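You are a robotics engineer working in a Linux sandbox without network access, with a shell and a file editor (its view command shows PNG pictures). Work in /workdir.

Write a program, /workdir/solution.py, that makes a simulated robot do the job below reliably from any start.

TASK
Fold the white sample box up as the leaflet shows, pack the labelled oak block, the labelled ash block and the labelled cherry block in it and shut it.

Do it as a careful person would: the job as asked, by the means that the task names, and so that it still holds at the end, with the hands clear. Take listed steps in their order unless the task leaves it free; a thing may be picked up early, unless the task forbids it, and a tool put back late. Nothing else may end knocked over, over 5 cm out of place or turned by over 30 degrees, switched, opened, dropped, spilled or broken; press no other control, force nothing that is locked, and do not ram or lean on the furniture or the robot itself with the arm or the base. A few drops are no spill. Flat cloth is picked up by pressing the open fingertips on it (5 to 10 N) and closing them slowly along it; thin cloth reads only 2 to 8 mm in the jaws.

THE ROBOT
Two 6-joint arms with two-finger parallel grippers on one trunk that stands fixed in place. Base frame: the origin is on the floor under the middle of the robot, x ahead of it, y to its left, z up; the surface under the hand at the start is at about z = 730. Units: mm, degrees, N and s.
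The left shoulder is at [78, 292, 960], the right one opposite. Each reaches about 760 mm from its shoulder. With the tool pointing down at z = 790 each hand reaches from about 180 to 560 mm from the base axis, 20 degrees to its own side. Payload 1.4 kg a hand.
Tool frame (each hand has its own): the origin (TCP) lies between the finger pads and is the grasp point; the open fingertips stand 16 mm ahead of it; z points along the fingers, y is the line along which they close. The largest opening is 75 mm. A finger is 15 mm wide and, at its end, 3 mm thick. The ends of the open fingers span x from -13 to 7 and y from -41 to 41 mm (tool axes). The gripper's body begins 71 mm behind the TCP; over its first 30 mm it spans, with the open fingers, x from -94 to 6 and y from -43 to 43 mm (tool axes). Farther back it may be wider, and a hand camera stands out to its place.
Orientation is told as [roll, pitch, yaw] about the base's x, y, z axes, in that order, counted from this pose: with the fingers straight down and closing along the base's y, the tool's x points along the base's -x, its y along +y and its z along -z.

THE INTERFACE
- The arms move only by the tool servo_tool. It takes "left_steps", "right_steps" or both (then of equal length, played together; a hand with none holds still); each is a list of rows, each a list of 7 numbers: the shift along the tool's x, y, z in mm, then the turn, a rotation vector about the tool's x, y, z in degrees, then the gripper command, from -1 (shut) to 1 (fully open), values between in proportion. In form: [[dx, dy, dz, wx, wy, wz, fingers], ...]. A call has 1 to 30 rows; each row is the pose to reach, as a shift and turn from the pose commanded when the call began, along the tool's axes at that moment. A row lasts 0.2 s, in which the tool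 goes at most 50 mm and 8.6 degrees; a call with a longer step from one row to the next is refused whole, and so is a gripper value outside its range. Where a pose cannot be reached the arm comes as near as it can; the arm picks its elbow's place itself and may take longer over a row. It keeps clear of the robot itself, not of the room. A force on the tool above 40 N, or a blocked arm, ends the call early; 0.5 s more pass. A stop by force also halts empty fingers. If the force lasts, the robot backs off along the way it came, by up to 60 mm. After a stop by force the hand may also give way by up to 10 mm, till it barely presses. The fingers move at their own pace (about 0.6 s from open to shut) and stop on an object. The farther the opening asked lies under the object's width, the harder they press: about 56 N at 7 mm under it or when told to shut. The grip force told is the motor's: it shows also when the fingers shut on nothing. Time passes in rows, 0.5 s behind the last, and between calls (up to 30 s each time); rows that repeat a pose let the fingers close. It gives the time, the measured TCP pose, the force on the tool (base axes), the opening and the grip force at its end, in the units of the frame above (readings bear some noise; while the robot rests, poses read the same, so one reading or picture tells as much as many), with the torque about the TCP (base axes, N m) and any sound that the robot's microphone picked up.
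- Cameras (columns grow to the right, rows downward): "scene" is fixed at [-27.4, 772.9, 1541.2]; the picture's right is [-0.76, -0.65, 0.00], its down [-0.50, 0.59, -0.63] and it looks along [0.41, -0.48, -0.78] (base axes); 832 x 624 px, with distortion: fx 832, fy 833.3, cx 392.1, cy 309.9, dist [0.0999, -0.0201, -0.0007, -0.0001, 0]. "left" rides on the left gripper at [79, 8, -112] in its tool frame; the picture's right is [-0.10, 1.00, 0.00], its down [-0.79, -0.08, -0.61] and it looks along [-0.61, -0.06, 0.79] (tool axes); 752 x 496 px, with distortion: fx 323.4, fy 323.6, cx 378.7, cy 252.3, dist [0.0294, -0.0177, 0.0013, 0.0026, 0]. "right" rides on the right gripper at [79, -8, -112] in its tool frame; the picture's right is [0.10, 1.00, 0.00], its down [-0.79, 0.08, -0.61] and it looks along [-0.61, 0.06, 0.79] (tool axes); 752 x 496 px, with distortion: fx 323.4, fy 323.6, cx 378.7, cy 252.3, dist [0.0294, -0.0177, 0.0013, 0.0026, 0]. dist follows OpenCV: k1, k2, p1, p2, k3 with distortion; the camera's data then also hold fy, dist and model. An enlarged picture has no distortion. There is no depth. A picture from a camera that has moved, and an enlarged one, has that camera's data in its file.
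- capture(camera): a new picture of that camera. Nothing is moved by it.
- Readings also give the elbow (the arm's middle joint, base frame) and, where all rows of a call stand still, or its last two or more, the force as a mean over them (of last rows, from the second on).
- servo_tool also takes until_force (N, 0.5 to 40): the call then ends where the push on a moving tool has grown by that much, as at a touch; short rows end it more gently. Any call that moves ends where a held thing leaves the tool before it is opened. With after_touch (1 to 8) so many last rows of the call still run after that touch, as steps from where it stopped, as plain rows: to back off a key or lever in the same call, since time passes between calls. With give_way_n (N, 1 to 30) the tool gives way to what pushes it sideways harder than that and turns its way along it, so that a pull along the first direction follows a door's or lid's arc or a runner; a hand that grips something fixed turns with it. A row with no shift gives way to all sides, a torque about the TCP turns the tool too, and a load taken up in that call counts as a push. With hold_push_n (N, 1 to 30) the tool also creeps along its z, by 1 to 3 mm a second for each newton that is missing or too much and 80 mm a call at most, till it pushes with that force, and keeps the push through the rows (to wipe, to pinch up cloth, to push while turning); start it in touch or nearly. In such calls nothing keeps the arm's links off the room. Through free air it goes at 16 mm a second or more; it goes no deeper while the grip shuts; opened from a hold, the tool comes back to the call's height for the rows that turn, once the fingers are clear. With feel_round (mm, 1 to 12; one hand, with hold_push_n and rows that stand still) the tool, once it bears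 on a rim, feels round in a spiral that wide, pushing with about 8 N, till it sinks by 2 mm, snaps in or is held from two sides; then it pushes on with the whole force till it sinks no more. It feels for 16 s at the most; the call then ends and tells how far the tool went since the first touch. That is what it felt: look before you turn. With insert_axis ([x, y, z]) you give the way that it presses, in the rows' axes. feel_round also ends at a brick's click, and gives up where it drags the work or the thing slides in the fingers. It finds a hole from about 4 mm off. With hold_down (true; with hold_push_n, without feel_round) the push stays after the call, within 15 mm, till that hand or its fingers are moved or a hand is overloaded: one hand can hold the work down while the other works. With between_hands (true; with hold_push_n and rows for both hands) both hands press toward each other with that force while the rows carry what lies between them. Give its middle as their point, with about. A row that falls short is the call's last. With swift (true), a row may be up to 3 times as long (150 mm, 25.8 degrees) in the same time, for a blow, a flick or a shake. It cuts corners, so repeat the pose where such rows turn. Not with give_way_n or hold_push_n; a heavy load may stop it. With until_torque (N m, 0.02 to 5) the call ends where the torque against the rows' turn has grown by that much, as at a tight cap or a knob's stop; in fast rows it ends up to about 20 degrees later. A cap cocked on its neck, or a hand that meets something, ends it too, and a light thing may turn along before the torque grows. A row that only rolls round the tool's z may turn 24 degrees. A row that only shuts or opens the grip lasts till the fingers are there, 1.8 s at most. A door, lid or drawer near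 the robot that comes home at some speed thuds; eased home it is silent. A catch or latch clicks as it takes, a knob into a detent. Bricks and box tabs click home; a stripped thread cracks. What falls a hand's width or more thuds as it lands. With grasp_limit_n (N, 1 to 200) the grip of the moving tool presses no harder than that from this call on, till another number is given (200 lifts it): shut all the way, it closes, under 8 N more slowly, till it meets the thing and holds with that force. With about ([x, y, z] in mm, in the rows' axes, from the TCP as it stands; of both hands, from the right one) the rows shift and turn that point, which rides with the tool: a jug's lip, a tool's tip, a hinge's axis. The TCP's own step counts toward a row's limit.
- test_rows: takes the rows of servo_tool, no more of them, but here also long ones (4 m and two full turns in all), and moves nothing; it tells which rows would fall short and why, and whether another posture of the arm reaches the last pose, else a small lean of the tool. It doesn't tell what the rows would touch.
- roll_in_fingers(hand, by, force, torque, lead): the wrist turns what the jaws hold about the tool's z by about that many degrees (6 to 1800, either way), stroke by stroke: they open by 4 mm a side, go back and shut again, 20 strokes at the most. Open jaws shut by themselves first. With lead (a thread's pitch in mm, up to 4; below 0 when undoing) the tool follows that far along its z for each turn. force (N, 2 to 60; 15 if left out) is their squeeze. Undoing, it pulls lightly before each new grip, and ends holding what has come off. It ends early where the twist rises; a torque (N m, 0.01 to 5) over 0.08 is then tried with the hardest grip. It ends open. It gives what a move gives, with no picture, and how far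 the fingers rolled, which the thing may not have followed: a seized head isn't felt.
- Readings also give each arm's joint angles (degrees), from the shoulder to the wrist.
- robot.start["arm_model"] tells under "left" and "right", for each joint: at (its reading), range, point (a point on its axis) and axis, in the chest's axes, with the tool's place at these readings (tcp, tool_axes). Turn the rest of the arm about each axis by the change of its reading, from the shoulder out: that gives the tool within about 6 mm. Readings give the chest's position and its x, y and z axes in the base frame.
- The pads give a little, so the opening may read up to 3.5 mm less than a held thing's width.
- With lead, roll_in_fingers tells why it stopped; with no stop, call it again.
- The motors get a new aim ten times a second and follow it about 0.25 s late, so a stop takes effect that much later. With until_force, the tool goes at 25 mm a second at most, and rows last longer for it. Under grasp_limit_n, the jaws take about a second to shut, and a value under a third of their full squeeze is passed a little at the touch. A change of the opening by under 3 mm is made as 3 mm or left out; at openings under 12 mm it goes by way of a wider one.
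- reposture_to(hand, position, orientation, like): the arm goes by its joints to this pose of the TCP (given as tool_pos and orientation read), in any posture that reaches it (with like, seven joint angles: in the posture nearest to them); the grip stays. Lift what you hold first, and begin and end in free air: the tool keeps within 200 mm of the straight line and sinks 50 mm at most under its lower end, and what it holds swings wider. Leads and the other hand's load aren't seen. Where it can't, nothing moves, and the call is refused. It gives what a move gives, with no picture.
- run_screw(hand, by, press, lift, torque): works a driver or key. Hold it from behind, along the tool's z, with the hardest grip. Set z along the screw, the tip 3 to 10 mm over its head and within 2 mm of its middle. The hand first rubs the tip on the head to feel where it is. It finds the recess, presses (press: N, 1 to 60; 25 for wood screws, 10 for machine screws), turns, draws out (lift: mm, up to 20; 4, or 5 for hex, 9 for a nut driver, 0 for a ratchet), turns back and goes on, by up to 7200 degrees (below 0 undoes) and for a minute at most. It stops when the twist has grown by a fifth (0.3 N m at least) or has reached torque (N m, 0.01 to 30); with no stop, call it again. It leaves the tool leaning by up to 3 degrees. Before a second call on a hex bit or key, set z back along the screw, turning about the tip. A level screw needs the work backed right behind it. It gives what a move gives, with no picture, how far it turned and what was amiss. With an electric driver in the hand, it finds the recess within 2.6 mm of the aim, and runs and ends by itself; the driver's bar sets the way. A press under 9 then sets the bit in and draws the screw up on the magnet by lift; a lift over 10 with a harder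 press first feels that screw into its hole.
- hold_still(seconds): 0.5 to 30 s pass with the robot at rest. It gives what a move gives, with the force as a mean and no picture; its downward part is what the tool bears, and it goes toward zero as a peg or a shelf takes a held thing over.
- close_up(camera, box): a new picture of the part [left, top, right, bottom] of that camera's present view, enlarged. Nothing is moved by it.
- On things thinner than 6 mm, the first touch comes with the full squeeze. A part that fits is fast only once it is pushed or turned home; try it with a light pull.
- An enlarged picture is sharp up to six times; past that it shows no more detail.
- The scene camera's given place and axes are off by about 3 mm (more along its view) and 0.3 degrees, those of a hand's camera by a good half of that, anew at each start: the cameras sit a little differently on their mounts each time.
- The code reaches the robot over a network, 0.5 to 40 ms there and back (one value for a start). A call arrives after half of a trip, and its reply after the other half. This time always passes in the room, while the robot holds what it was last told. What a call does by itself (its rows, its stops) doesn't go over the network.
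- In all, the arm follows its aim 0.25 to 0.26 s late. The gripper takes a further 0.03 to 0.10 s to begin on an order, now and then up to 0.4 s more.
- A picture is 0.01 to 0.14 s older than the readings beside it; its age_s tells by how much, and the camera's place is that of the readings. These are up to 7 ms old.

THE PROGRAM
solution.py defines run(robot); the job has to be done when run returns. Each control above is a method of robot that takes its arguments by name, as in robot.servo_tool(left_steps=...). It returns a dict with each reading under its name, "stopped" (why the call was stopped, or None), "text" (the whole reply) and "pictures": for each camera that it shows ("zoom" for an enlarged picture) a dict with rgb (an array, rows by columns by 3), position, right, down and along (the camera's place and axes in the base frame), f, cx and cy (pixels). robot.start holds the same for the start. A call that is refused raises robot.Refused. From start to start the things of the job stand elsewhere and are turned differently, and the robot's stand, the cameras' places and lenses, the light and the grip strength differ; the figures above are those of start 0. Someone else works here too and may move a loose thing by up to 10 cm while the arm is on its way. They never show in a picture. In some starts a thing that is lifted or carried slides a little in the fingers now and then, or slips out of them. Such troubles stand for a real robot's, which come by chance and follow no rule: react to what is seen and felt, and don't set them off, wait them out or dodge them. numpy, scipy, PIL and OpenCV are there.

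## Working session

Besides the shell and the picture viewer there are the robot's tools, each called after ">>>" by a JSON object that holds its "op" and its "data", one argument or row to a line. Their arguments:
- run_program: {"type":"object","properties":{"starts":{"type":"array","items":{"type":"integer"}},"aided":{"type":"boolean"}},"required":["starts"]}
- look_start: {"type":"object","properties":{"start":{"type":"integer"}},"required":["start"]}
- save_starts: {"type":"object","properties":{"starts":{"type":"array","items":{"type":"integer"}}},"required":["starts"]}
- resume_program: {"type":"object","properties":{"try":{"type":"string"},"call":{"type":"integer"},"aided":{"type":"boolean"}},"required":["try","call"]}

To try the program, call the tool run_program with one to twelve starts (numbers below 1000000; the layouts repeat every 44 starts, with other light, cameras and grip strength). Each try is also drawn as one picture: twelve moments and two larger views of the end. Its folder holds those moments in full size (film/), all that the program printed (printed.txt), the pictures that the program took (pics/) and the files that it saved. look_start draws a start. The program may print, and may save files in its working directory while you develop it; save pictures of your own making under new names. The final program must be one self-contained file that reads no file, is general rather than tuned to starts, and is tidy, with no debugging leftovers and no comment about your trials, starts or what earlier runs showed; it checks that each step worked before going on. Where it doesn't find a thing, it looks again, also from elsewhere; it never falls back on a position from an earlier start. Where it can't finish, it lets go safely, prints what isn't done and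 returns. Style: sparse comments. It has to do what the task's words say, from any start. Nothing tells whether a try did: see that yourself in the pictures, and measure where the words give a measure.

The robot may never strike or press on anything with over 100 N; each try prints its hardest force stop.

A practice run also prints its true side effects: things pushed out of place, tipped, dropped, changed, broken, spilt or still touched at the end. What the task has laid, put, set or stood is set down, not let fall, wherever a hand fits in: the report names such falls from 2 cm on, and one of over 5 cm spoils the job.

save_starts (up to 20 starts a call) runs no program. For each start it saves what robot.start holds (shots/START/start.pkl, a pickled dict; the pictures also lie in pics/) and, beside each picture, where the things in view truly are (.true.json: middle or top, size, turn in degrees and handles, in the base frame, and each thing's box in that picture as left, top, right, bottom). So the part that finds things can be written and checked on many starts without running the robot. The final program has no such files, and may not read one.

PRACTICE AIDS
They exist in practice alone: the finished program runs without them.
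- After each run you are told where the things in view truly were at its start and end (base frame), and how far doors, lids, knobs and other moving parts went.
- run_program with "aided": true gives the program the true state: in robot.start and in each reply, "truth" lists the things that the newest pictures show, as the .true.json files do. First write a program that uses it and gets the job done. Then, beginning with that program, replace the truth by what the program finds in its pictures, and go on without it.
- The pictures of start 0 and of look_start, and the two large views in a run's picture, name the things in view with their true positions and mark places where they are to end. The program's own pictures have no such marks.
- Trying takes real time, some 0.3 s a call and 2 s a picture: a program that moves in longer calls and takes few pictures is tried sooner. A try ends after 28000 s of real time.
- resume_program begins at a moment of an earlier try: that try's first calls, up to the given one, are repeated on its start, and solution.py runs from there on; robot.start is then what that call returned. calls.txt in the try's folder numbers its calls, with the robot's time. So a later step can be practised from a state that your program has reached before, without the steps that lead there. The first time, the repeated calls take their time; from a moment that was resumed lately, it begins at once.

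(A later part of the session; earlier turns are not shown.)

>>> {"op": "run_program", "data": {
  "starts": [0],
  "aided": true
}}

```text
start 0: the program ran to its end; ended at 0 s after 13 calls; force stops 0; side effects: none; picture: runs/004_start0/film.png
truly, at the start (base frame, mm): white sample box middle [336.0, 246.0, 731.0], turned -7.0 degrees; labelled oak block middle [517.0, -143.0, 751.0], turned 71.0 degrees; white sample box inside top [336.0, 248.0, 733.0], turned -7.0 degrees; labelled ash block middle [441.0, -117.0, 751.0], turned 71.0 degrees; labelled cherry block middle [366.0, -90.0, 751.0], turned 71.0 degrees; order board middle [441.0, -117.0, 736.0], turned 71.0 degrees; white sample box inner wall middle [317.0, 82.0, 731.0], turned to 0.0 degrees (shut 90.0, open 0.0); white sample box front wall middle [324.0, 136.0, 731.0], turned to -0.0 degrees (shut 90.0, open 0.0); white sample box wall top middle [320.0, 109.0, 731.0], turned to -0.0 degrees (shut 90.0, open 0.0); white sample box left front ear middle [204.0, 148.0, 731.0], turned to -0.0 degrees (shut 90.0, open 0.0); white sample box left side middle [216.0, 260.0, 731.0], turned to 0.0 degrees (shut 90.0, open 0.0); white sample box right front ear middle [443.0, 121.0, 731.0], turned to -0.0 degrees (shut 90.0, open 0.0); white sample box right side middle [456.0, 232.0, 731.0], turned to 0.0 degrees (shut 90.0, open 0.0); white sample box back wall middle [349.0, 356.0, 731.0], turned to -0.0 degrees (shut 90.0, open 0.0); white sample box left back ear middle [229.0, 369.0, 731.0], turned to 0.0 degrees (shut 90.0, open 0.0); white sample box right back ear middle [469.0, 342.0, 731.0], turned to 0.0 degrees (shut 90.0, open 0.0)
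truly, at the end (base frame, mm): white sample box middle [336.0, 246.0, 731.0], turned -7.0 degrees; labelled oak block middle [517.0, -143.0, 751.0], turned 71.0 degrees; white sample box inside top [336.0, 248.0, 733.0], turned -7.0 degrees; labelled ash block middle [441.0, -117.0, 751.0], turned 71.0 degrees; labelled cherry block middle [366.0, -90.0, 751.0], turned 71.0 degrees; order board middle [441.0, -117.0, 736.0], turned 71.0 degrees; white sample box inner wall middle [317.0, 82.0, 731.0], turned to 0.0 degrees (shut 90.0, open 0.0); white sample box front wall middle [324.0, 136.0, 731.0], turned to -0.0 degrees (shut 90.0, open 0.0); white sample box wall top middle [320.0, 109.0, 731.0], turned to -0.0 degrees (shut 90.0, open 0.0); white sample box left front ear middle [204.0, 148.0, 731.0], turned to -0.0 degrees (shut 90.0, open 0.0); white sample box left side middle [216.0, 260.0, 731.0], turned to 0.0 degrees (shut 90.0, open 0.0); white sample box right front ear middle [443.0, 121.0, 731.0], turned to -0.0 degrees (shut 90.0, open 0.0); white sample box right side middle [456.0, 232.0, 731.0], turned to 0.0 degrees (shut 90.0, open 0.0); white sample box back wall middle [349.0, 356.0, 731.0], turned to -0.0 degrees (shut 90.0, open 0.0); white sample box left back ear middle [229.0, 369.0, 731.0], turned to 0.0 degrees (shut 90.0, open 0.0); white sample box right back ear middle [469.0, 342.0, 731.0], turned to 0.0 degrees (shut 90.0, open 0.0)
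truly, parts that move: white sample box inner wall turns from 90 (shut) to 0 (open) degrees: 0 at the start, 0 to 0 on the way, 0 at the end; white sample box front wall turns from 90 (shut) to 0 (open) degrees: -0 at the start, -0 to -0 on the way, -0 at the end; white sample box wall top turns from 90 (shut) to 0 (open) degrees: -0 at the start, -0 to -0 on the way, -0 at the end; white sample box left front ear turns from 90 (shut) to 0 (open) degrees: -0 at the start, -0 to -0 on the way, -0 at the end; white sample box left side turns from 90 (shut) to 0 (open) degrees: 0 at the start, 0 to 0 on the way, 0 at the end; white sample box right front ear turns from 90 (shut) to 0 (open) degrees: -0 at the start, -0 to -0 on the way, -0 at the end; white sample box right side turns from 90 (shut) to 0 (open) degrees: 0 at the start, 0 to 0 on the way, 0 at the end; white sample box back wall turns from 90 (shut) to 0 (open) degrees: -0 at the start, -0 to -0 on the way, -0 at the end
3.81 times; it has an f, cx and cy of its own
['Refused', 'start']
```

```bash
cd /workdir; ls -R runs/004_start0; cat runs/004_start0/calls.txt; cat runs/004_start0/printed.txt; cat runs/004_start0/pics/*zoom.json | head -c 1000
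```

```text
runs/004_start0:
calls.txt
film
film.png
pics
printed.txt
solution.py

runs/004_start0/film:
00_0s.png
01_0s.png
02_0s.png
03_0s.png
04_0s.png
05_0s.png
06_0s.png
07_0s.png
08_0s.png
09_0s.png
10_0s.png
11_0s.png

runs/004_start0/pics:
000_left.json
000_left.png
000_right.json
000_right.png
000_scene.json
000_scene.png
001_zoom.json
001_zoom.png
002_zoom.json
002_zoom.png
003_zoom.json
003_zoom.png
004_zoom.json
004_zoom.png
005_zoom.json
005_zoom.png
006_zoom.json
006_zoom.png
007_zoom.json
007_zoom.png
008_zoom.json
008_zoom.png
009_zoom.json
009_zoom.png
010_zoom.json
010_zoom.png
011_zoom.json
011_zoom.png
012_zoom.json
012_zoom.png
013_zoom.json
013_zoom.png
1 0.1 s close_up
2 0.1 s close_up
3 0.1 s close_up
4 0.2 s close_up
5 0.2 s close_up
6 0.2 s close_up
7 0.3 s close_up
8 0.3 s close_up
9 0.3 s close_up
10 0.4 s close_up
11 0.4 s close_up
12 0.5 s close_up
13 0.5 s close_up
3.81 times; it has an f, cx and cy of its own
['Refused', 'start']
{"position": [-27.4, 772.9, 1541.2], "right": [-0.7599, -0.6501, 0.0], "down": [-0.5048, 0.5901, -0.6301], "along": [0.4096, -0.4788, -0.7765], "f": 1511.8, "cx": 743.2, "cy": 554.4, "age_s": 0.131}{"position": [-27.4, 772.9, 1541.2], "right": [-0.7599, -0.6501, 0.0], "down": [-0.5048, 0.5901, -0.6301], "along": [0.4096, -0.4788, -0.7765], "f": 4454.0, "cx": 1901.3, "cy": 1129.4, "age_s": 0.104}{"position": [-27.4, 772.9, 1541.2], "right": [-0.7599, -0.6501, 0.0], "down": [-0.5048, 0.5901, -0.6301], "along": [0.4096, -0.4788, -0.7765], "f": 4397.4, "cx": 1417.6, "cy": 1433.0, "age_s": 0.134}{"position": [-27.4, 772.9, 1541.2], "right": [-0.7599, -0.6501, 0.0], "down": [-0.5048, 0.5901, -0.6301], "along": [0.4096, -0.4788, -0.7765], "f": 4371.9, "cx": 894.5, "cy": 1634.9, "age_s": 0.108}{"position": [-27.4, 772.9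, 1541.2], "right": [-0.7599, -0.6501, 0.0], "down": [-0.5048, 0.5901, -0.6301], "along": [0.4096, -0.4788, -0.7765], "f": 4423.1, "cx": 1687.8, "cy": 812.6, "age_s": 0.105}{"po
```

View /workdir/runs/004_start0/pics/001_zoom.png

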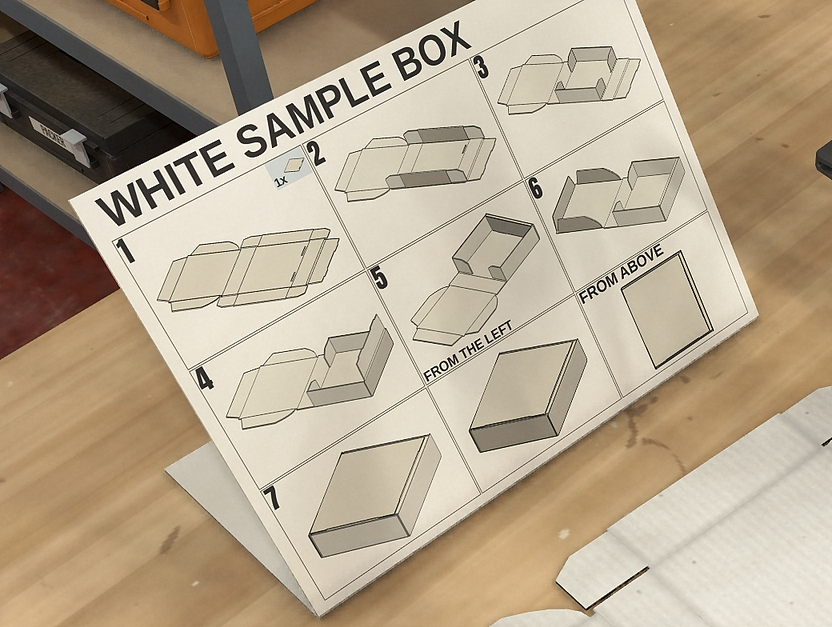

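```bash
cd /workdir; cat > tools/mont.py <<'E'
import sys
from PIL import Image, ImageDraw
def mont(files,out,cols=3,w=640):
    ims=[Image.open(f).convert('RGB') for f in files]
    h=max(int(i.height*w/i.width) for i in ims)
    rows=(len(ims)+cols-1)//cols
    W=Image.new('RGB',(w*cols,h*rows))
    for k,(i,f) in enumerate(zip(ims,files)):
        i=i.resize((w,int(i.height*w/i.width)),Image.LANCZOS)
        ImageDraw.Draw(i).text((3,3),f.split('/')[-1],fill=(255,0,255))
        W.paste(i,((k%cols)*w,(k//cols)*h))
    W.save(out,quality=90)
if __name__=='__main__':
    mont(sys.argv[4:],sys.argv[1],int(sys.argv[2]),int(sys.argv[3]))
E
python3 tools/mont.py view/a.jpg 3 660 runs/004_start0/pics/00[2-9]_zoom.png runs/004_start0/pics/010_zoom.png;  python3 tools/mont.py view/b.jpg 2 832 runs/004_start0/pics/01[1-3]_zoom.png
```

```text
(no output)
```

View /workdir/view/a.jpg

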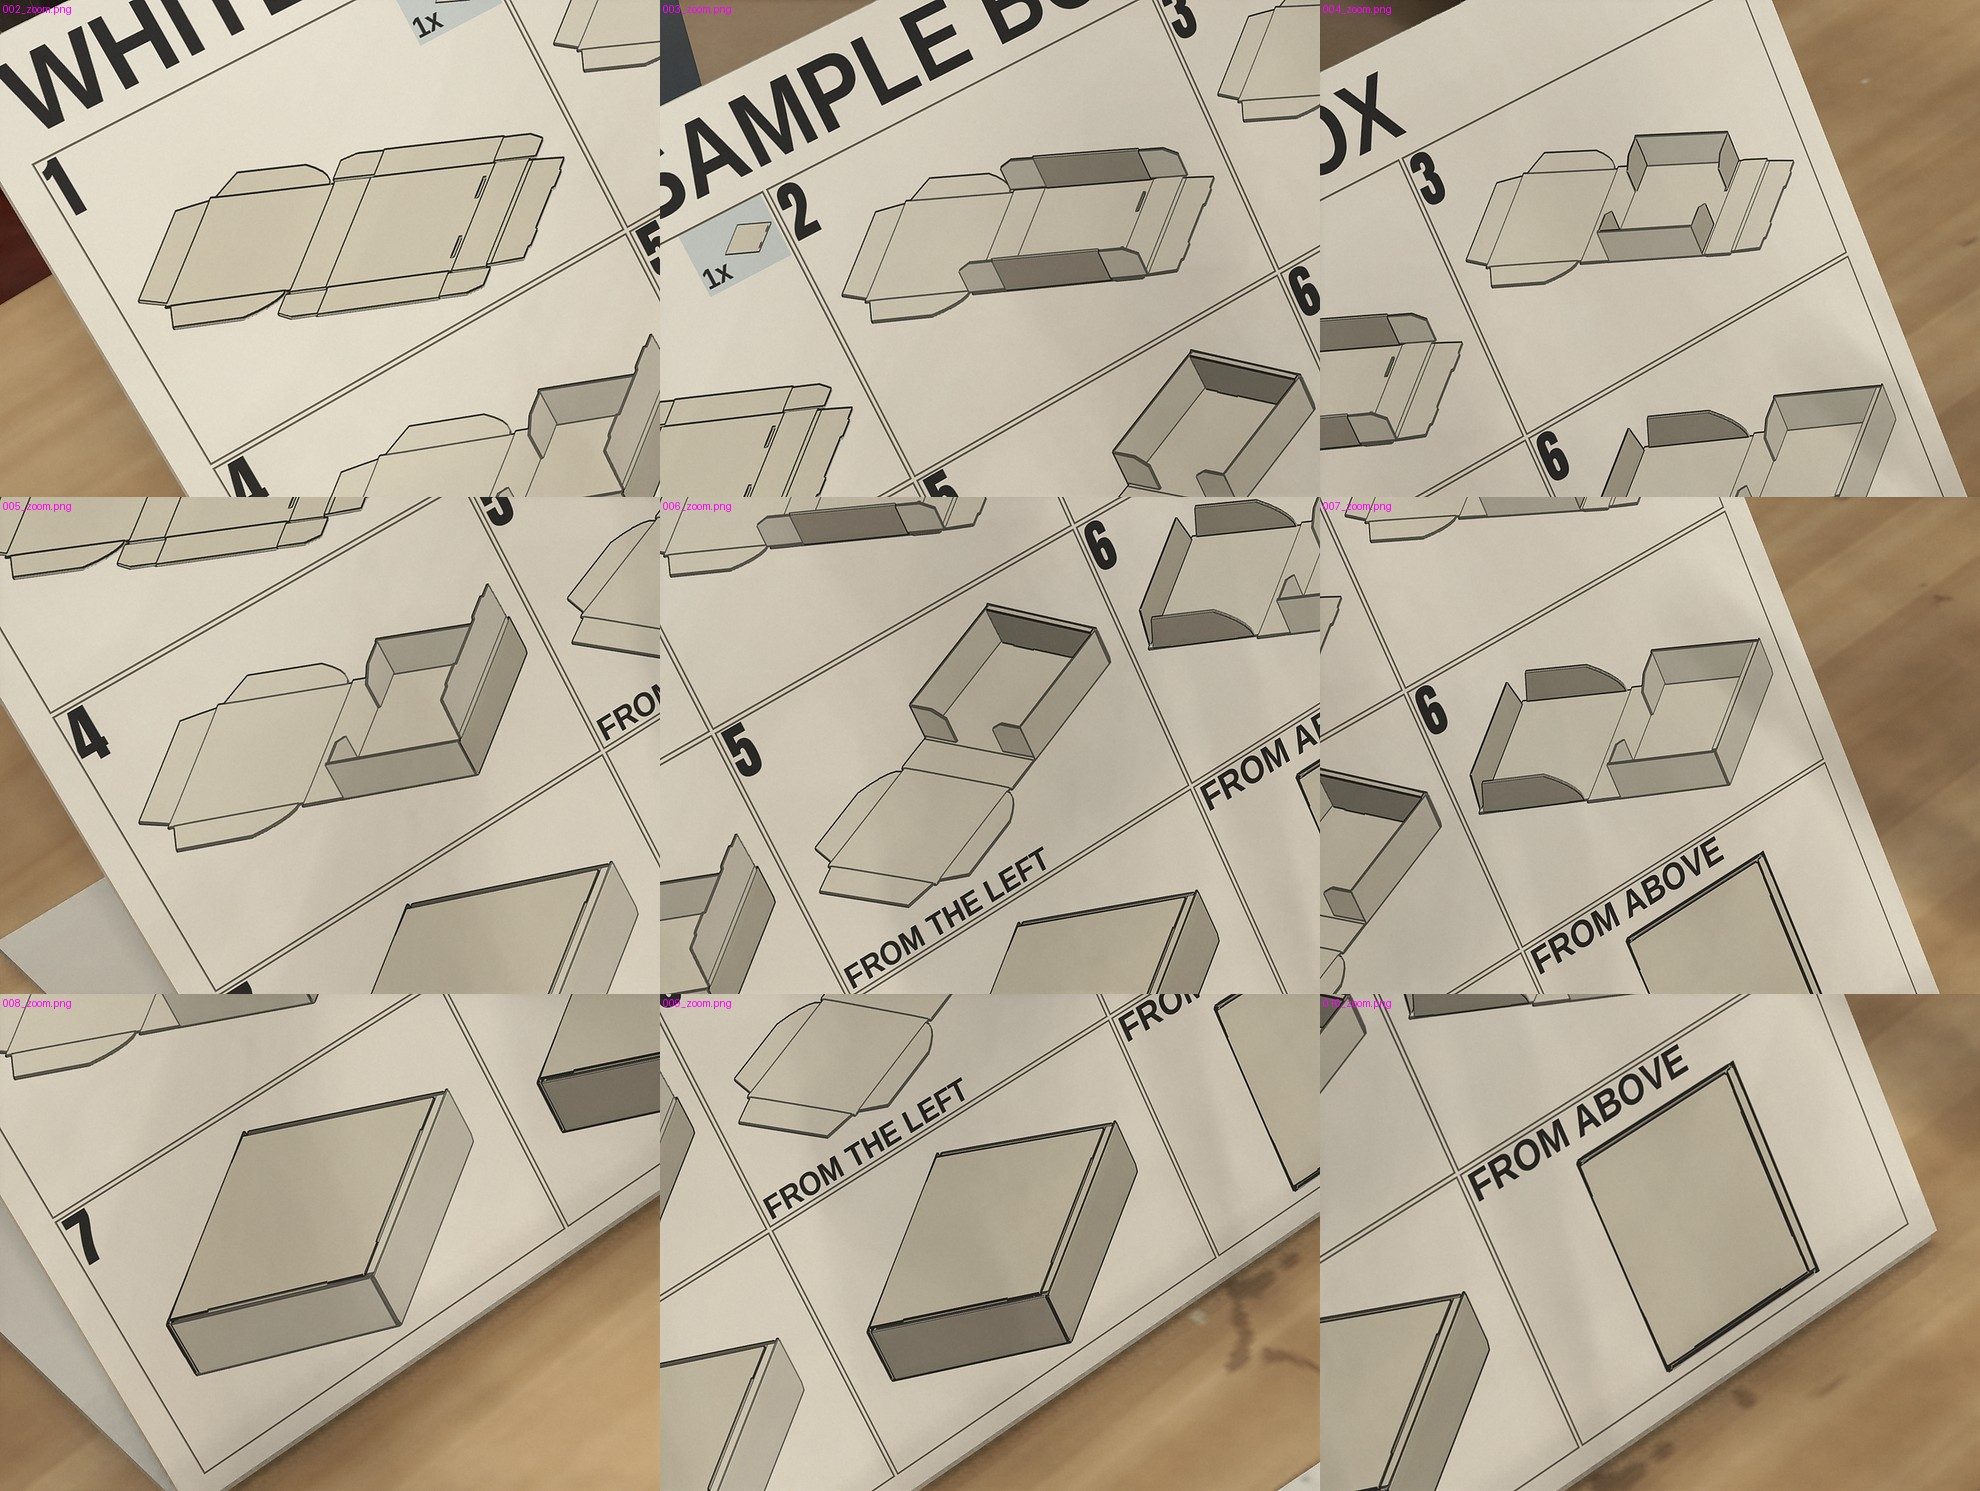

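View /workdir/view/b.jpg

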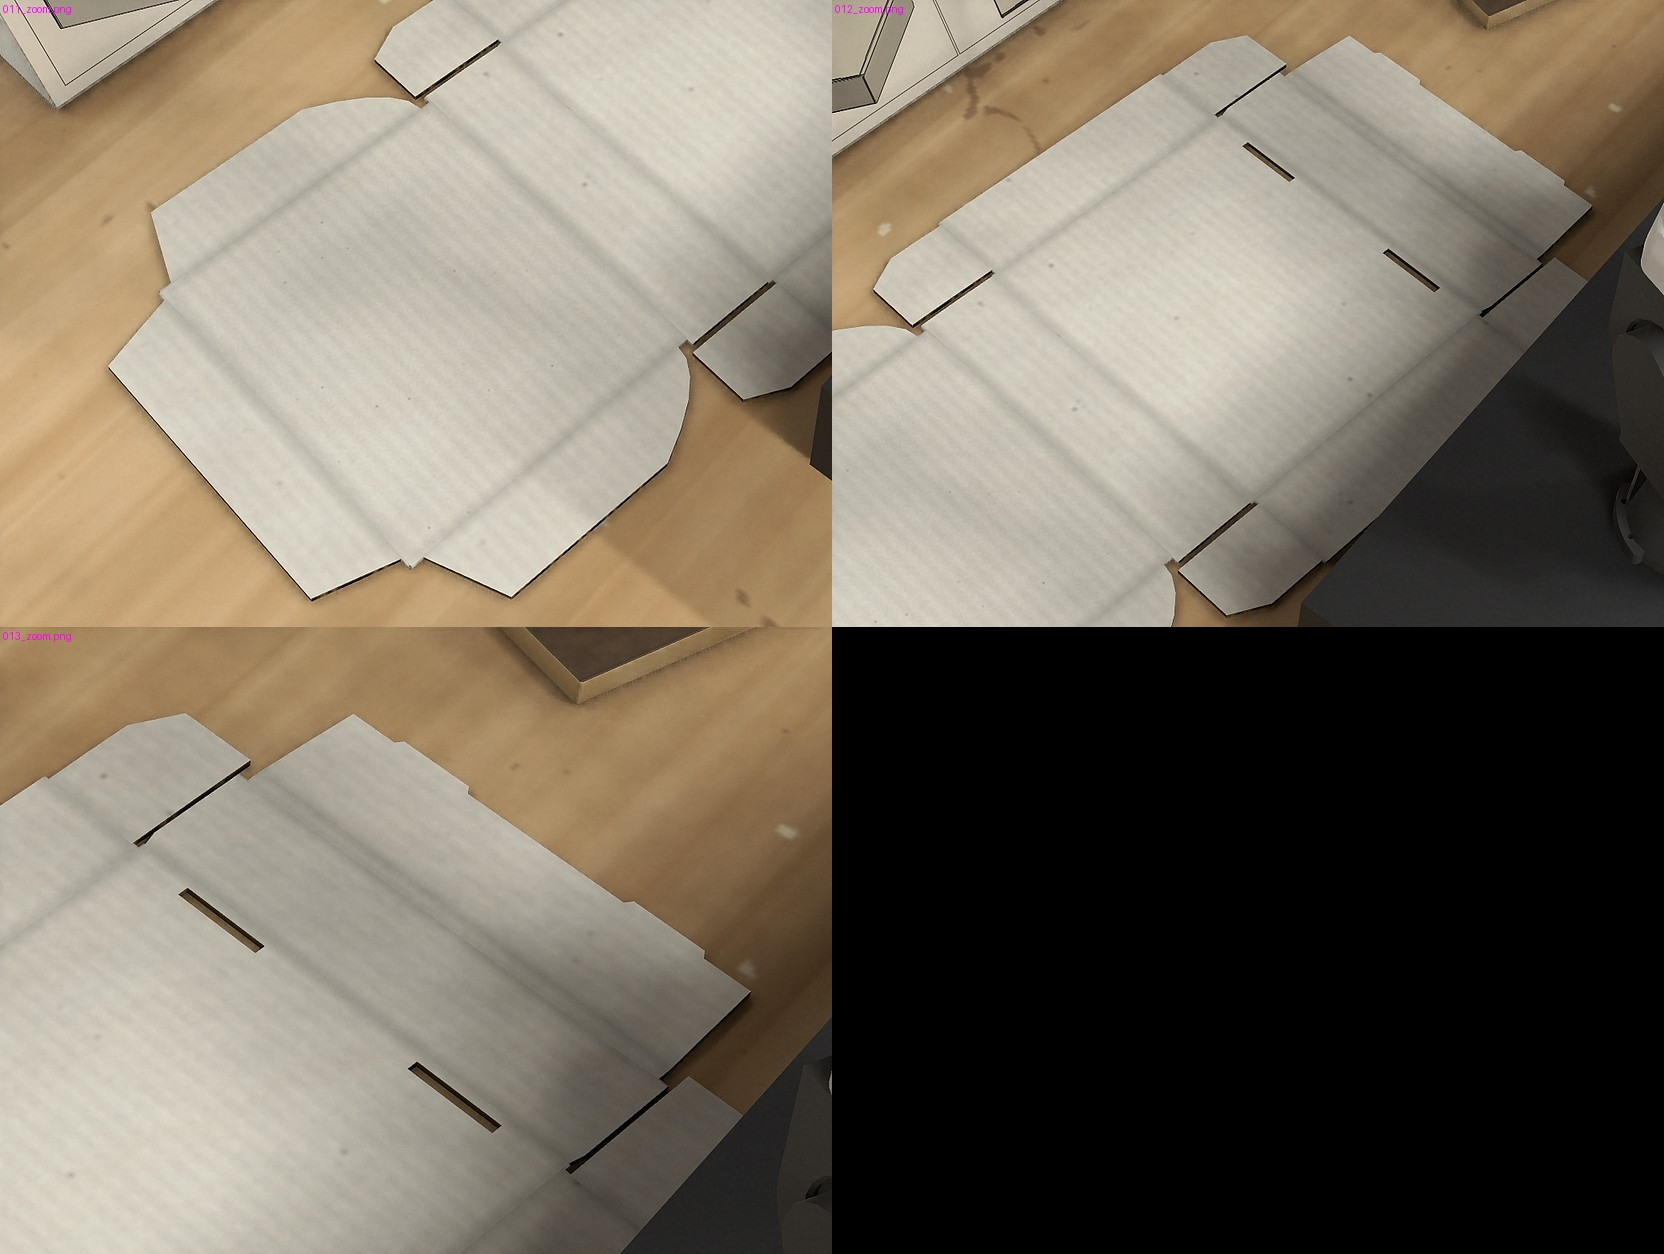

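```bash
cd /workdir; pip list 2>/dev/null | head -50; which gcc g++ cc clang; python3 - <<'E'
import json,numpy as np
# true geometry in the box frame, averaged across starts
acc={}
for s in range(44):
    T={}
    for c in ['scene','left','right']:
        for t in json.load(open(f'shots/{s}/pics/000_{c}.true.json'))['things']:
            T.setdefault(t['name'],t)
    b=T['white sample box']; c=np.array(b['centre']); 
    a=np.radians(b['yaw'])
    if 'white sample box front wall' in T and 'white sample box back wall' in T:
        v=np.array(T['white sample box back wall']['centre'])-T['white sample box front wall']['centre']
        a=np.arctan2(v[1],v[0])-np.pi/2
    R=np.array([[np.cos(a),np.sin(a),0],[-np.sin(a),np.cos(a),0],[0,0,1]])
    for k,t in T.items():
        if 'sample box ' in k:
            for f in ['centre','pivot','top']:
                if f in t: acc.setdefault((k[17:],f),[]).append(R@(np.array(t[f])-c))
            for h in t.get('handles',[]): acc.setdefault((k[17:],'handle'),[]).append(R@(np.array(h)-c))
            if 'lid' in k: print(s,t)
for k in sorted(acc): print(k,np.mean(acc[k],0).round(1),np.std(acc[k],0).round(1),len(acc[k]))
E
```

```text
4 {'name': 'white sample box left lid wing', 'centre': [235.0, 427.0, 731.0], 'handles': [[220.0, 434.0, 731.0]], 'moves': 'turns', 'axis': [-0.27, 0.96, 0.0], 'pivot': [254.0, 429.0, 731.0], 'now': 0.0, 'shut_open': [90.0, 0.0], 'box': [443, 375, 488, 485]}
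4 {'name': 'white sample box lid', 'centre': [343.0, 454.0, 731.0], 'moves': 'turns', 'axis': [0.96, 0.27, 0.0], 'pivot': [365.0, 376.0, 731.0], 'now': 0.0, 'shut_open': [90.0, 0.0], 'box': [285, 350, 460, 491]}
5 {'name': 'white sample box left lid wing', 'centre': [309.0, 278.0, 731.0], 'handles': [[296.0, 289.0, 731.0]], 'moves': 'turns', 'axis': [-0.01, 1.0, 0.0], 'pivot': [328.0, 275.0, 731.0], 'now': 0.0, 'shut_open': [90.0, 0.0], 'box': [290, 173, 322, 230]}
5 {'name': 'white sample box lid', 'centre': [420.0, 276.0, 731.0], 'moves': 'turns', 'axis': [1.0, 0.01, 0.0], 'pivot': [421.0, 194.0, 731.0], 'now': 0.0, 'shut_open': [90.0, 0.0], 'box': [312, 171, 434, 233]}
6 {'name': 'white sample box lid', 'centre': [239.0, 408.0, 731.0], 'moves': 'turns', 'axis': [0.89, 0.45, 0.0], 'pivot': [276.0, 335.0, 731.0], 'now': -0.0, 'shut_open': [90.0, 0.0], 'box': [390, 387, 512, 474]}
10 {'name': 'white sample box left lid wing', 'centre': [193.0, 309.0, 731.0], 'handles': [[178.0, 317.0, 731.0]], 'moves': 'turns', 'axis': [-0.17, 0.99, 0.0], 'pivot': [211.0, 309.0, 731.0], 'now': 0.0, 'shut_open': [90.0, 0.0], 'box': [409, 427, 467, 514]}
12 {'name': 'white sample box left lid wing', 'centre': [328.0, 355.0, 731.0], 'handles': [[315.0, 366.0, 731.0]], 'moves': 'turns', 'axis': [0.06, 1.0, 0.0], 'pivot': [346.0, 350.0, 731.0], 'now': 0.0, 'shut_open': [90.0, 0.0], 'box': [307, 448, 371, 538]}
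13 {'name': 'white sample box left lid wing', 'centre': [388.0, 344.0, 731.0], 'handles': [[376.0, 356.0, 731.0]], 'moves': 'turns', 'axis': [0.13, 0.99, 0.0], 'pivot': [406.0, 338.0, 731.0], 'now': 0.0, 'shut_open': [90.0, 0.0], 'box': [451, 423, 494, 521]}
13 {'name': 'white sample box lid', 'centre': [497.0, 326.0, 731.0], 'moves': 'turns', 'axis': [0.99, -0.13, 0.0], 'pivot': [486.0, 245.0, 731.0], 'now': 0.0, 'shut_open': [90.0, 0.0], 'box': [296, 399, 468, 527]}
14 {'name': 'white sample box left lid wing', 'centre': [415.0, 424.0, 731.0], 'handles': [[405.0, 438.0, 731.0]], 'moves': 'turns', 'axis': [0.26, 0.97, 0.0], 'pivot': [433.0, 417.0, 731.0], 'now': 0.0, 'shut_open': [90.0, 0.0], 'box': [384, 447, 451, 534]}
15 {'name': 'white sample box lid', 'centre': [197.0, 325.0, 731.0], 'moves': 'turns', 'axis': [0.85, 0.53, 0.0], 'pivot': [240.0, 256.0, 731.0], 'now': -0.0, 'shut_open': [90.0, 0.0], 'box': [180, 340, 309, 411]}
16 {'name': 'white sample box left lid wing', 'centre': [376.0, 344.0, 731.0], 'handles': [[361.0, 354.0, 731.0]], 'moves': 'turns', 'axis': [-0.07, 1.0, 0.0], 'pivot': [394.0, 343.0, 731.0], 'now': 0.0, 'shut_open': [90.0, 0.0], 'box': [238, 420, 300, 475]}
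16 {'name': 'white sample box lid', 'centre': [486.0, 349.0, 731.0], 'moves': 'turns', 'axis': [1.0, 0.07, 0.0], 'pivot': [492.0, 268.0, 731.0], 'now': 0.0, 'shut_open': [90.0, 0.0], 'box': [165, 377, 299, 472]}
17 {'name': 'white sample box left lid wing', 'centre': [284.0, 373.0, 731.0], 'handles': [[267.0, 378.0, 731.0]], 'moves': 'turns', 'axis': [-0.38, 0.93, 0.0], 'pivot': [302.0, 377.0, 731.0], 'now': 0.0, 'shut_open': [90.0, 0.0], 'box': [490, 398, 522, 483]}
17 {'name': 'white sample box lid', 'centre': [387.0, 411.0, 731.0], 'moves': 'turns', 'axis': [0.93, 0.38, 0.0], 'pivot': [418.0, 336.0, 731.0], 'now': -0.0, 'shut_open': [90.0, 0.0], 'box': [364, 386, 494, 487]}
20 {'name': 'white sample box left lid wing', 'centre': [253.0, 446.0, 731.0], 'handles': [[238.0, 455.0, 731.0]], 'moves': 'turns', 'axis': [-0.1, 1.0, 0.0], 'pivot': [271.0, 444.0, 731.0], 'now': 0.0, 'shut_open': [90.0, 0.0], 'box': [292, 438, 383, 533]}
21 {'name': 'white sample box left lid wing', 'centre': [398.0, 401.0, 731.0], 'handles': [[389.0, 416.0, 731.0]], 'moves': 'turns', 'axis': [0.35, 0.94, 0.0], 'pivot': [414.0, 392.0, 731.0], 'now': 0.0, 'shut_open': [90.0, 0.0], 'box': [351, 453, 415, 537]}
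22 {'name': 'white sample box left lid wing', 'centre': [206.0, 237.0, 731.0], 'handles': [[188.0, 238.0, 731.0]], 'moves': 'turns', 'axis': [-0.57, 0.82, 0.0], 'pivot': [223.0, 245.0, 731.0], 'now': 0.0, 'shut_open': [90.0, 0.0], 'box': [524, 380, 598, 455]}
22 {'name': 'white sample box lid', 'centre': [298.0, 298.0, 731.0], 'moves': 'turns', 'axis': [0.82, 0.57, 0.0], 'pivot': [345.0, 231.0, 731.0], 'now': 0.0, 'shut_open': [90.0, 0.0], 'box': [413, 377, 585, 503]}
23 {'name': 'white sample box left lid wing', 'centre': [351.0, 300.0, 731.0], 'handles': [[335.0, 306.0, 731.0]], 'moves': 'turns', 'axis': [-0.32, 0.95, 0.0], 'pivot': [369.0, 303.0, 731.0], 'now': 0.0, 'shut_open': [90.0, 0.0], 'box': [409, 398, 435, 487]}
23 {'name': 'white sample box lid', 'centre': [457.0, 332.0, 731.0], 'moves': 'turns', 'axis': [0.95, 0.32, 0.0], 'pivot': [483.0, 255.0, 731.0], 'now': 0.0, 'shut_open': [90.0, 0.0], 'box': [290, 393, 411, 492]}
24 {'name': 'white sample box left lid wing', 'centre': [263.0, 296.0, 731.0], 'handles': [[248.0, 305.0, 731.0]], 'moves': 'turns', 'axis': [-0.15, 0.99, 0.0], 'pivot': [282.0, 296.0, 731.0], 'now': 0.0, 'shut_open': [90.0, 0.0], 'box': [492, 413, 524, 506]}
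24 {'name': 'white sample box lid', 'centre': [373.0, 310.0, 731.0], 'moves': 'turns', 'axis': [0.99, 0.15, 0.0], 'pivot': [385.0, 229.0, 731.0], 'now': -0.0, 'shut_open': [90.0, 0.0], 'box': [354, 398, 495, 511]}
25 {'name': 'white sample box left lid wing', 'centre': [344.0, 367.0, 731.0], 'handles': [[332.0, 379.0, 731.0]], 'moves': 'turns', 'axis': [0.1, 0.99, 0.0], 'pivot': [362.0, 362.0, 731.0], 'now': 0.0, 'shut_open': [90.0, 0.0], 'box': [373, 444, 444, 535]}
26 {'name': 'white sample box left lid wing', 'centre': [403.0, 462.0, 731.0], 'handles': [[391.0, 474.0, 731.0]], 'moves': 'turns', 'axis': [0.09, 1.0, 0.0], 'pivot': [422.0, 457.0, 731.0], 'now': 0.0, 'shut_open': [90.0, 0.0], 'box': [325, 460, 402, 539]}
26 {'name': 'white sample box lid', 'centre': [513.0, 448.0, 731.0], 'moves': 'turns', 'axis': [1.0, -0.09, 0.0], 'pivot': [505.0, 367.0, 731.0], 'now': 0.0, 'shut_open': [90.0, 0.0], 'box': [217, 403, 397, 537]}
27 {'name': 'white sample box left lid wing', 'centre': [407.0, 449.0, 731.0], 'handles': [[395.0, 462.0, 731.0]], 'moves': 'turns', 'axis': [0.14, 0.99, 0.0], 'pivot': [425.0, 443.0, 731.0], 'now': 0.0, 'shut_open': [90.0, 0.0], 'box': [90, 214, 162, 264]}
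27 {'name': 'white sample box lid', 'centre': [516.0, 431.0, 731.0], 'moves': 'turns', 'axis': [0.99, -0.14, 0.0], 'pivot': [504.0, 350.0, 731.0], 'now': 0.0, 'shut_open': [90.0, 0.0], 'box': [103, 171, 255, 262]}
28 {'name': 'white sample box lid', 'centre': [244.0, 302.0, 731.0], 'moves': 'turns', 'axis': [0.87, 0.49, 0.0], 'pivot': [284.0, 231.0, 731.0], 'now': 0.0, 'shut_open': [90.0, 0.0], 'box': [321, 302, 477, 357]}
30 {'name': 'white sample box lid', 'centre': [163.0, 325.0, 731.0], 'moves': 'turns', 'axis': [0.84, 0.54, 0.0], 'pivot': [207.0, 256.0, 731.0], 'now': -0.0, 'shut_open': [90.0, 0.0], 'box': [361, 381, 426, 479]}
32 {'name': 'white sample box left lid wing', 'centre': [339.0, 304.0, 731.0], 'handles': [[323.0, 313.0, 731.0]], 'moves': 'turns', 'axis': [-0.17, 0.99, 0.0], 'pivot': [357.0, 304.0, 731.0], 'now': 0.0, 'shut_open': [90.0, 0.0], 'box': [430, 389, 481, 494]}
32 {'name': 'white sample box lid', 'centre': [448.0, 320.0, 731.0], 'moves': 'turns', 'axis': [0.99, 0.17, 0.0], 'pivot': [462.0, 239.0, 731.0], 'now': 0.0, 'shut_open': [90.0, 0.0], 'box': [259, 363, 453, 500]}
33 {'name': 'white sample box lid', 'centre': [409.0, 450.0, 731.0], 'moves': 'turns', 'axis': [0.96, -0.29, 0.0], 'pivot': [385.0, 372.0, 731.0], 'now': 0.0, 'shut_open': [90.0, 0.0], 'box': [122, 370, 304, 521]}
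34 {'name': 'white sample box lid', 'centre': [373.0, 452.0, 731.0], 'moves': 'turns', 'axis': [1.0, -0.03, 0.0], 'pivot': [370.0, 370.0, 731.0], 'now': 0.0, 'shut_open': [90.0, 0.0], 'box': [251, 344, 475, 533]}
35 {'name': 'white sample box lid', 'centre': [178.0, 326.0, 731.0], 'moves': 'turns', 'axis': [0.89, 0.46, 0.0], 'pivot': [216.0, 254.0, 731.0], 'now': -0.0, 'shut_open': [90.0, 0.0], 'box': [256, 389, 337, 481]}
36 {'name': 'white sample box left lid wing', 'centre': [365.0, 424.0, 731.0], 'handles': [[351.0, 433.0, 731.0]], 'moves': 'turns', 'axis': [-0.08, 1.0, 0.0], 'pivot': [384.0, 422.0, 731.0], 'now': 0.0, 'shut_open': [90.0, 0.0], 'box': [454, 422, 482, 515]}
36 {'name': 'white sample box lid', 'centre': [476.0, 429.0, 731.0], 'moves': 'turns', 'axis': [1.0, 0.08, 0.0], 'pivot': [482.0, 348.0, 731.0], 'now': 0.0, 'shut_open': [90.0, 0.0], 'box': [329, 411, 457, 520]}
37 {'name': 'white sample box left lid wing', 'centre': [228.0, 332.0, 731.0], 'handles': [[211.0, 337.0, 731.0]], 'moves': 'turns', 'axis': [-0.36, 0.93, 0.0], 'pivot': [246.0, 336.0, 731.0], 'now': 0.0, 'shut_open': [90.0, 0.0], 'box': [395, 374, 431, 474]}
37 {'name': 'white sample box lid', 'centre': [332.0, 369.0, 731.0], 'moves': 'turns', 'axis': [0.93, 0.36, 0.0], 'pivot': [361.0, 293.0, 731.0], 'now': 0.0, 'shut_open': [90.0, 0.0], 'box': [240, 363, 403, 480]}
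38 {'name': 'white sample box left lid wing', 'centre': [323.0, 273.0, 731.0], 'handles': [[310.0, 284.0, 731.0]], 'moves': 'turns', 'axis': [0.04, 1.0, 0.0], 'pivot': [341.0, 269.0, 731.0], 'now': 0.0, 'shut_open': [90.0, 0.0], 'box': [353, 437, 414, 527]}
38 {'name': 'white sample box lid', 'centre': [433.0, 266.0, 731.0], 'moves': 'turns', 'axis': [1.0, -0.04, 0.0], 'pivot': [430.0, 184.0, 731.0], 'now': 0.0, 'shut_open': [90.0, 0.0], 'box': [248, 382, 407, 527]}
39 {'name': 'white sample box left lid wing', 'centre': [430.0, 412.0, 731.0], 'handles': [[420.0, 426.0, 731.0]], 'moves': 'turns', 'axis': [0.27, 0.96, 0.0], 'pivot': [447.0, 404.0, 731.0], 'now': 0.0, 'shut_open': [90.0, 0.0], 'box': [305, 160, 341, 211]}
40 {'name': 'white sample box left lid wing', 'centre': [401.0, 462.0, 731.0], 'handles': [[390.0, 476.0, 731.0]], 'moves': 'turns', 'axis': [0.2, 0.98, 0.0], 'pivot': [419.0, 456.0, 731.0], 'now': 0.0, 'shut_open': [90.0, 0.0], 'box': [354, 461, 430, 544]}
41 {'name': 'white sample box left lid wing', 'centre': [320.0, 322.0, 731.0], 'handles': [[305.0, 331.0, 731.0]], 'moves': 'turns', 'axis': [-0.13, 0.99, 0.0], 'pivot': [338.0, 322.0, 731.0], 'now': 0.0, 'shut_open': [90.0, 0.0], 'box': [473, 413, 512, 509]}
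41 {'name': 'white sample box lid', 'centre': [430.0, 333.0, 731.0], 'moves': 'turns', 'axis': [0.99, 0.13, 0.0], 'pivot': [440.0, 252.0, 731.0], 'now': 0.0, 'shut_open': [90.0, 0.0], 'box': [326, 390, 486, 514]}
43 {'name': 'white sample box left lid wing', 'centre': [209.0, 450.0, 731.0], 'handles': [[193.0, 456.0, 731.0]], 'moves': 'turns', 'axis': [-0.32, 0.95, 0.0], 'pivot': [228.0, 453.0, 731.0], 'now': 0.0, 'shut_open': [90.0, 0.0], 'box': [451, 408, 483, 494]}
('back wall', 'centre') [ -0.  110.7   0. ] [0.3 0.4 0. ] 44
('back wall', 'pivot') [-0.  86.7  0. ] [0.4 0.4 0. ] 44
('front wall', 'centre') [  -0.  -110.8    0. ] [0.3 0.5 0. ] 44
('front wall', 'pivot') [ -0.  -86.5   0. ] [0.4 0.4 0. ] 44
('inner wall', 'centre') [-1.000e-01 -1.651e+02  0.000e+00] [0.4 0.4 0. ] 44
('inner wall', 'handle') [  -0.  -180.7    0. ] [0.5 0.4 0. ] 44
('inner wall', 'pivot') [-1.000e-01 -1.414e+02  0.000e+00] [0.4 0.3 0. ] 44
('inside', 'top') [-0.1  1.7  2. ] [0.3 0.5 0. ] 44
('left back ear', 'centre') [-120.6  110.1    0. ] [0.5 0.4 0. ] 41
('left back ear', 'handle') [-110.8  130.6    0. ] [0.5 0.4 0. ] 41
('left back ear', 'pivot') [-121.3   83.2    0. ] [0.5 0.4 0. ] 41
('left front ear', 'centre') [-120.6 -112.4    0. ] [0.4 0.5 0. ] 44
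('left front ear', 'handle') [-110.8 -135.1    0. ] [0.5 0.5 0. ] 44
('left front ear', 'pivot') [-121.3  -83.2    0. ] [0.4 0.5 0. ] 44
('left lid wing', 'centre') [-110.6  219.2    0. ] [0.5 0.4 0. ] 24
('left lid wing', 'handle') [-124.2  230.1    0. ] [0.4 0.5 0. ] 24
('left lid wing', 'pivot') [-92.2 216.2   0. ] [0.5 0.4 0. ] 24
('left side', 'centre') [-1.208e+02 -1.000e-01  0.000e+00] [0.4 0.5 0. ] 44
('left side', 'pivot') [-96.5  -0.    0. ] [0.4 0.5 0. ] 44
('lid', 'centre') [-1.000e-01  2.163e+02  0.000e+00] [0.5 0.5 0. ] 22
('lid', 'pivot') [ -0.2 134.7   0. ] [0.4 0.4 0. ] 22
('right back ear', 'centre') [120.4 110.3   0. ] [0.5 0.5 0. ] 27
('right back ear', 'handle') [116.2 130.8   0. ] [0.5 0.4 0. ] 27
('right back ear', 'pivot') [121.   83.2   0. ] [0.4 0.4 0. ] 27
('right front ear', 'centre') [ 120.5 -112.4    0. ] [0.4 0.5 0. ] 35
('right front ear', 'handle') [ 116.2 -135.2    0. ] [0.5 0.5 0. ] 35
('right front ear', 'pivot') [121.1 -83.2   0. ] [0.3 0.5 0. ] 35
('right side', 'centre') [120.6  -0.    0. ] [0.4 0.5 0. ] 43
('right side', 'pivot') [96.5  0.1  0. ] [0.4 0.4 0. ] 43
('wall top', 'centre') [  -0.  -138.2    0. ] [0.4 0.4 0. ] 44
('wall top', 'pivot') [-1.000e-01 -1.346e+02  0.000e+00] [0.5 0.4 0. ] 44which: no gcc in (/usr/local/sbin:/usr/local/bin:/usr/sbin:/usr/bin:/sbin:/bin)
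which: no g++ in (/usr/local/sbin:/usr/local/bin:/usr/sbin:/usr/bin:/sbin:/bin)
which: no cc in (/usr/local/sbin:/usr/local/bin:/usr/sbin:/usr/bin:/sbin:/bin)
which: no clang in (/usr/local/sbin:/usr/local/bin:/usr/sbin:/usr/bin:/sbin:/bin)
```

```bash
cd /workdir; cat > tools/rect.py <<'E'
import json,numpy as np,cv2,sys
def load(p):
    c=json.load(open(p+'.json')); c['rgb']=cv2.imread(p+'.png')[:,:,::-1]; return c
def proj(c,P):
    d=P-np.array(c['position'])
    x=d@np.array(c['right']);y=d@np.array(c['down']);z=d@np.array(c['along'])
    x=x/z;y=y/z
    if 'dist' in c:
        k1,k2,p1,p2,k3=c['dist'];r2=x*x+y*y;g=1+k1*r2+k2*r2*r2
        x,y=x*g+2*p1*x*y+p2*(r2+2*x*x),y*g+p1*(r2+2*y*y)+2*p2*x*y
    return np.stack([c['f']*x+c['cx'],c.get('fy',c['f'])*y+c['cy']],-1)
def rect(c,cx,cy,yaw,u0,u1,v0,v1,s,z=733):
    U,V=np.meshgrid(np.arange(u0,u1,1/s),np.arange(v1,v0,-1/s))
    a=np.radians(yaw)
    P=np.stack([cx+U*np.cos(a)-V*np.sin(a),cy+U*np.sin(a)+V*np.cos(a),np.full(U.shape,z)],-1)
    m=proj(c,P).astype(np.float32)
    return cv2.remap(np.ascontiguousarray(c['rgb']),m[...,0],m[...,1],cv2.INTER_CUBIC)
E
python3 - <<'E'
import sys; sys.path.insert(0,'tools')
from rect import *
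s=4
def grid(im,u0,u1,v0,v1):
    im=im.copy()
    for u in range(u0,u1,20):
        cv2.line(im,(int((u-u0)*s),0),(int((u-u0)*s),8),(255,0,0),1); cv2.putText(im,str(u),(int((u-u0)*s)+2,18),0,0.35,(255,0,0))
    for v in range(v0,v1,20):
        cv2.line(im,(0,int((v1-v)*s)),(8,int((v1-v)*s)),(255,0,0),1); cv2.putText(im,str(v),(10,int((v1-v)*s)+3),0,0.35,(255,0,0))
    return im
a=rect(load('runs/004_start0/pics/011_zoom'),336,246,-6.5,-160,160,60,380,s)
b=rect(load('runs/004_start0/pics/012_zoom'),336,246,-6.5,-160,160,-220,160,s)
cv2.imwrite('view/a.png',grid(a,-160,160,60,380)[:,:,::-1]);cv2.imwrite('view/b.png',grid(b,-160,160,-220,160)[:,:,::-1])
E
```

```text
(no output)
```

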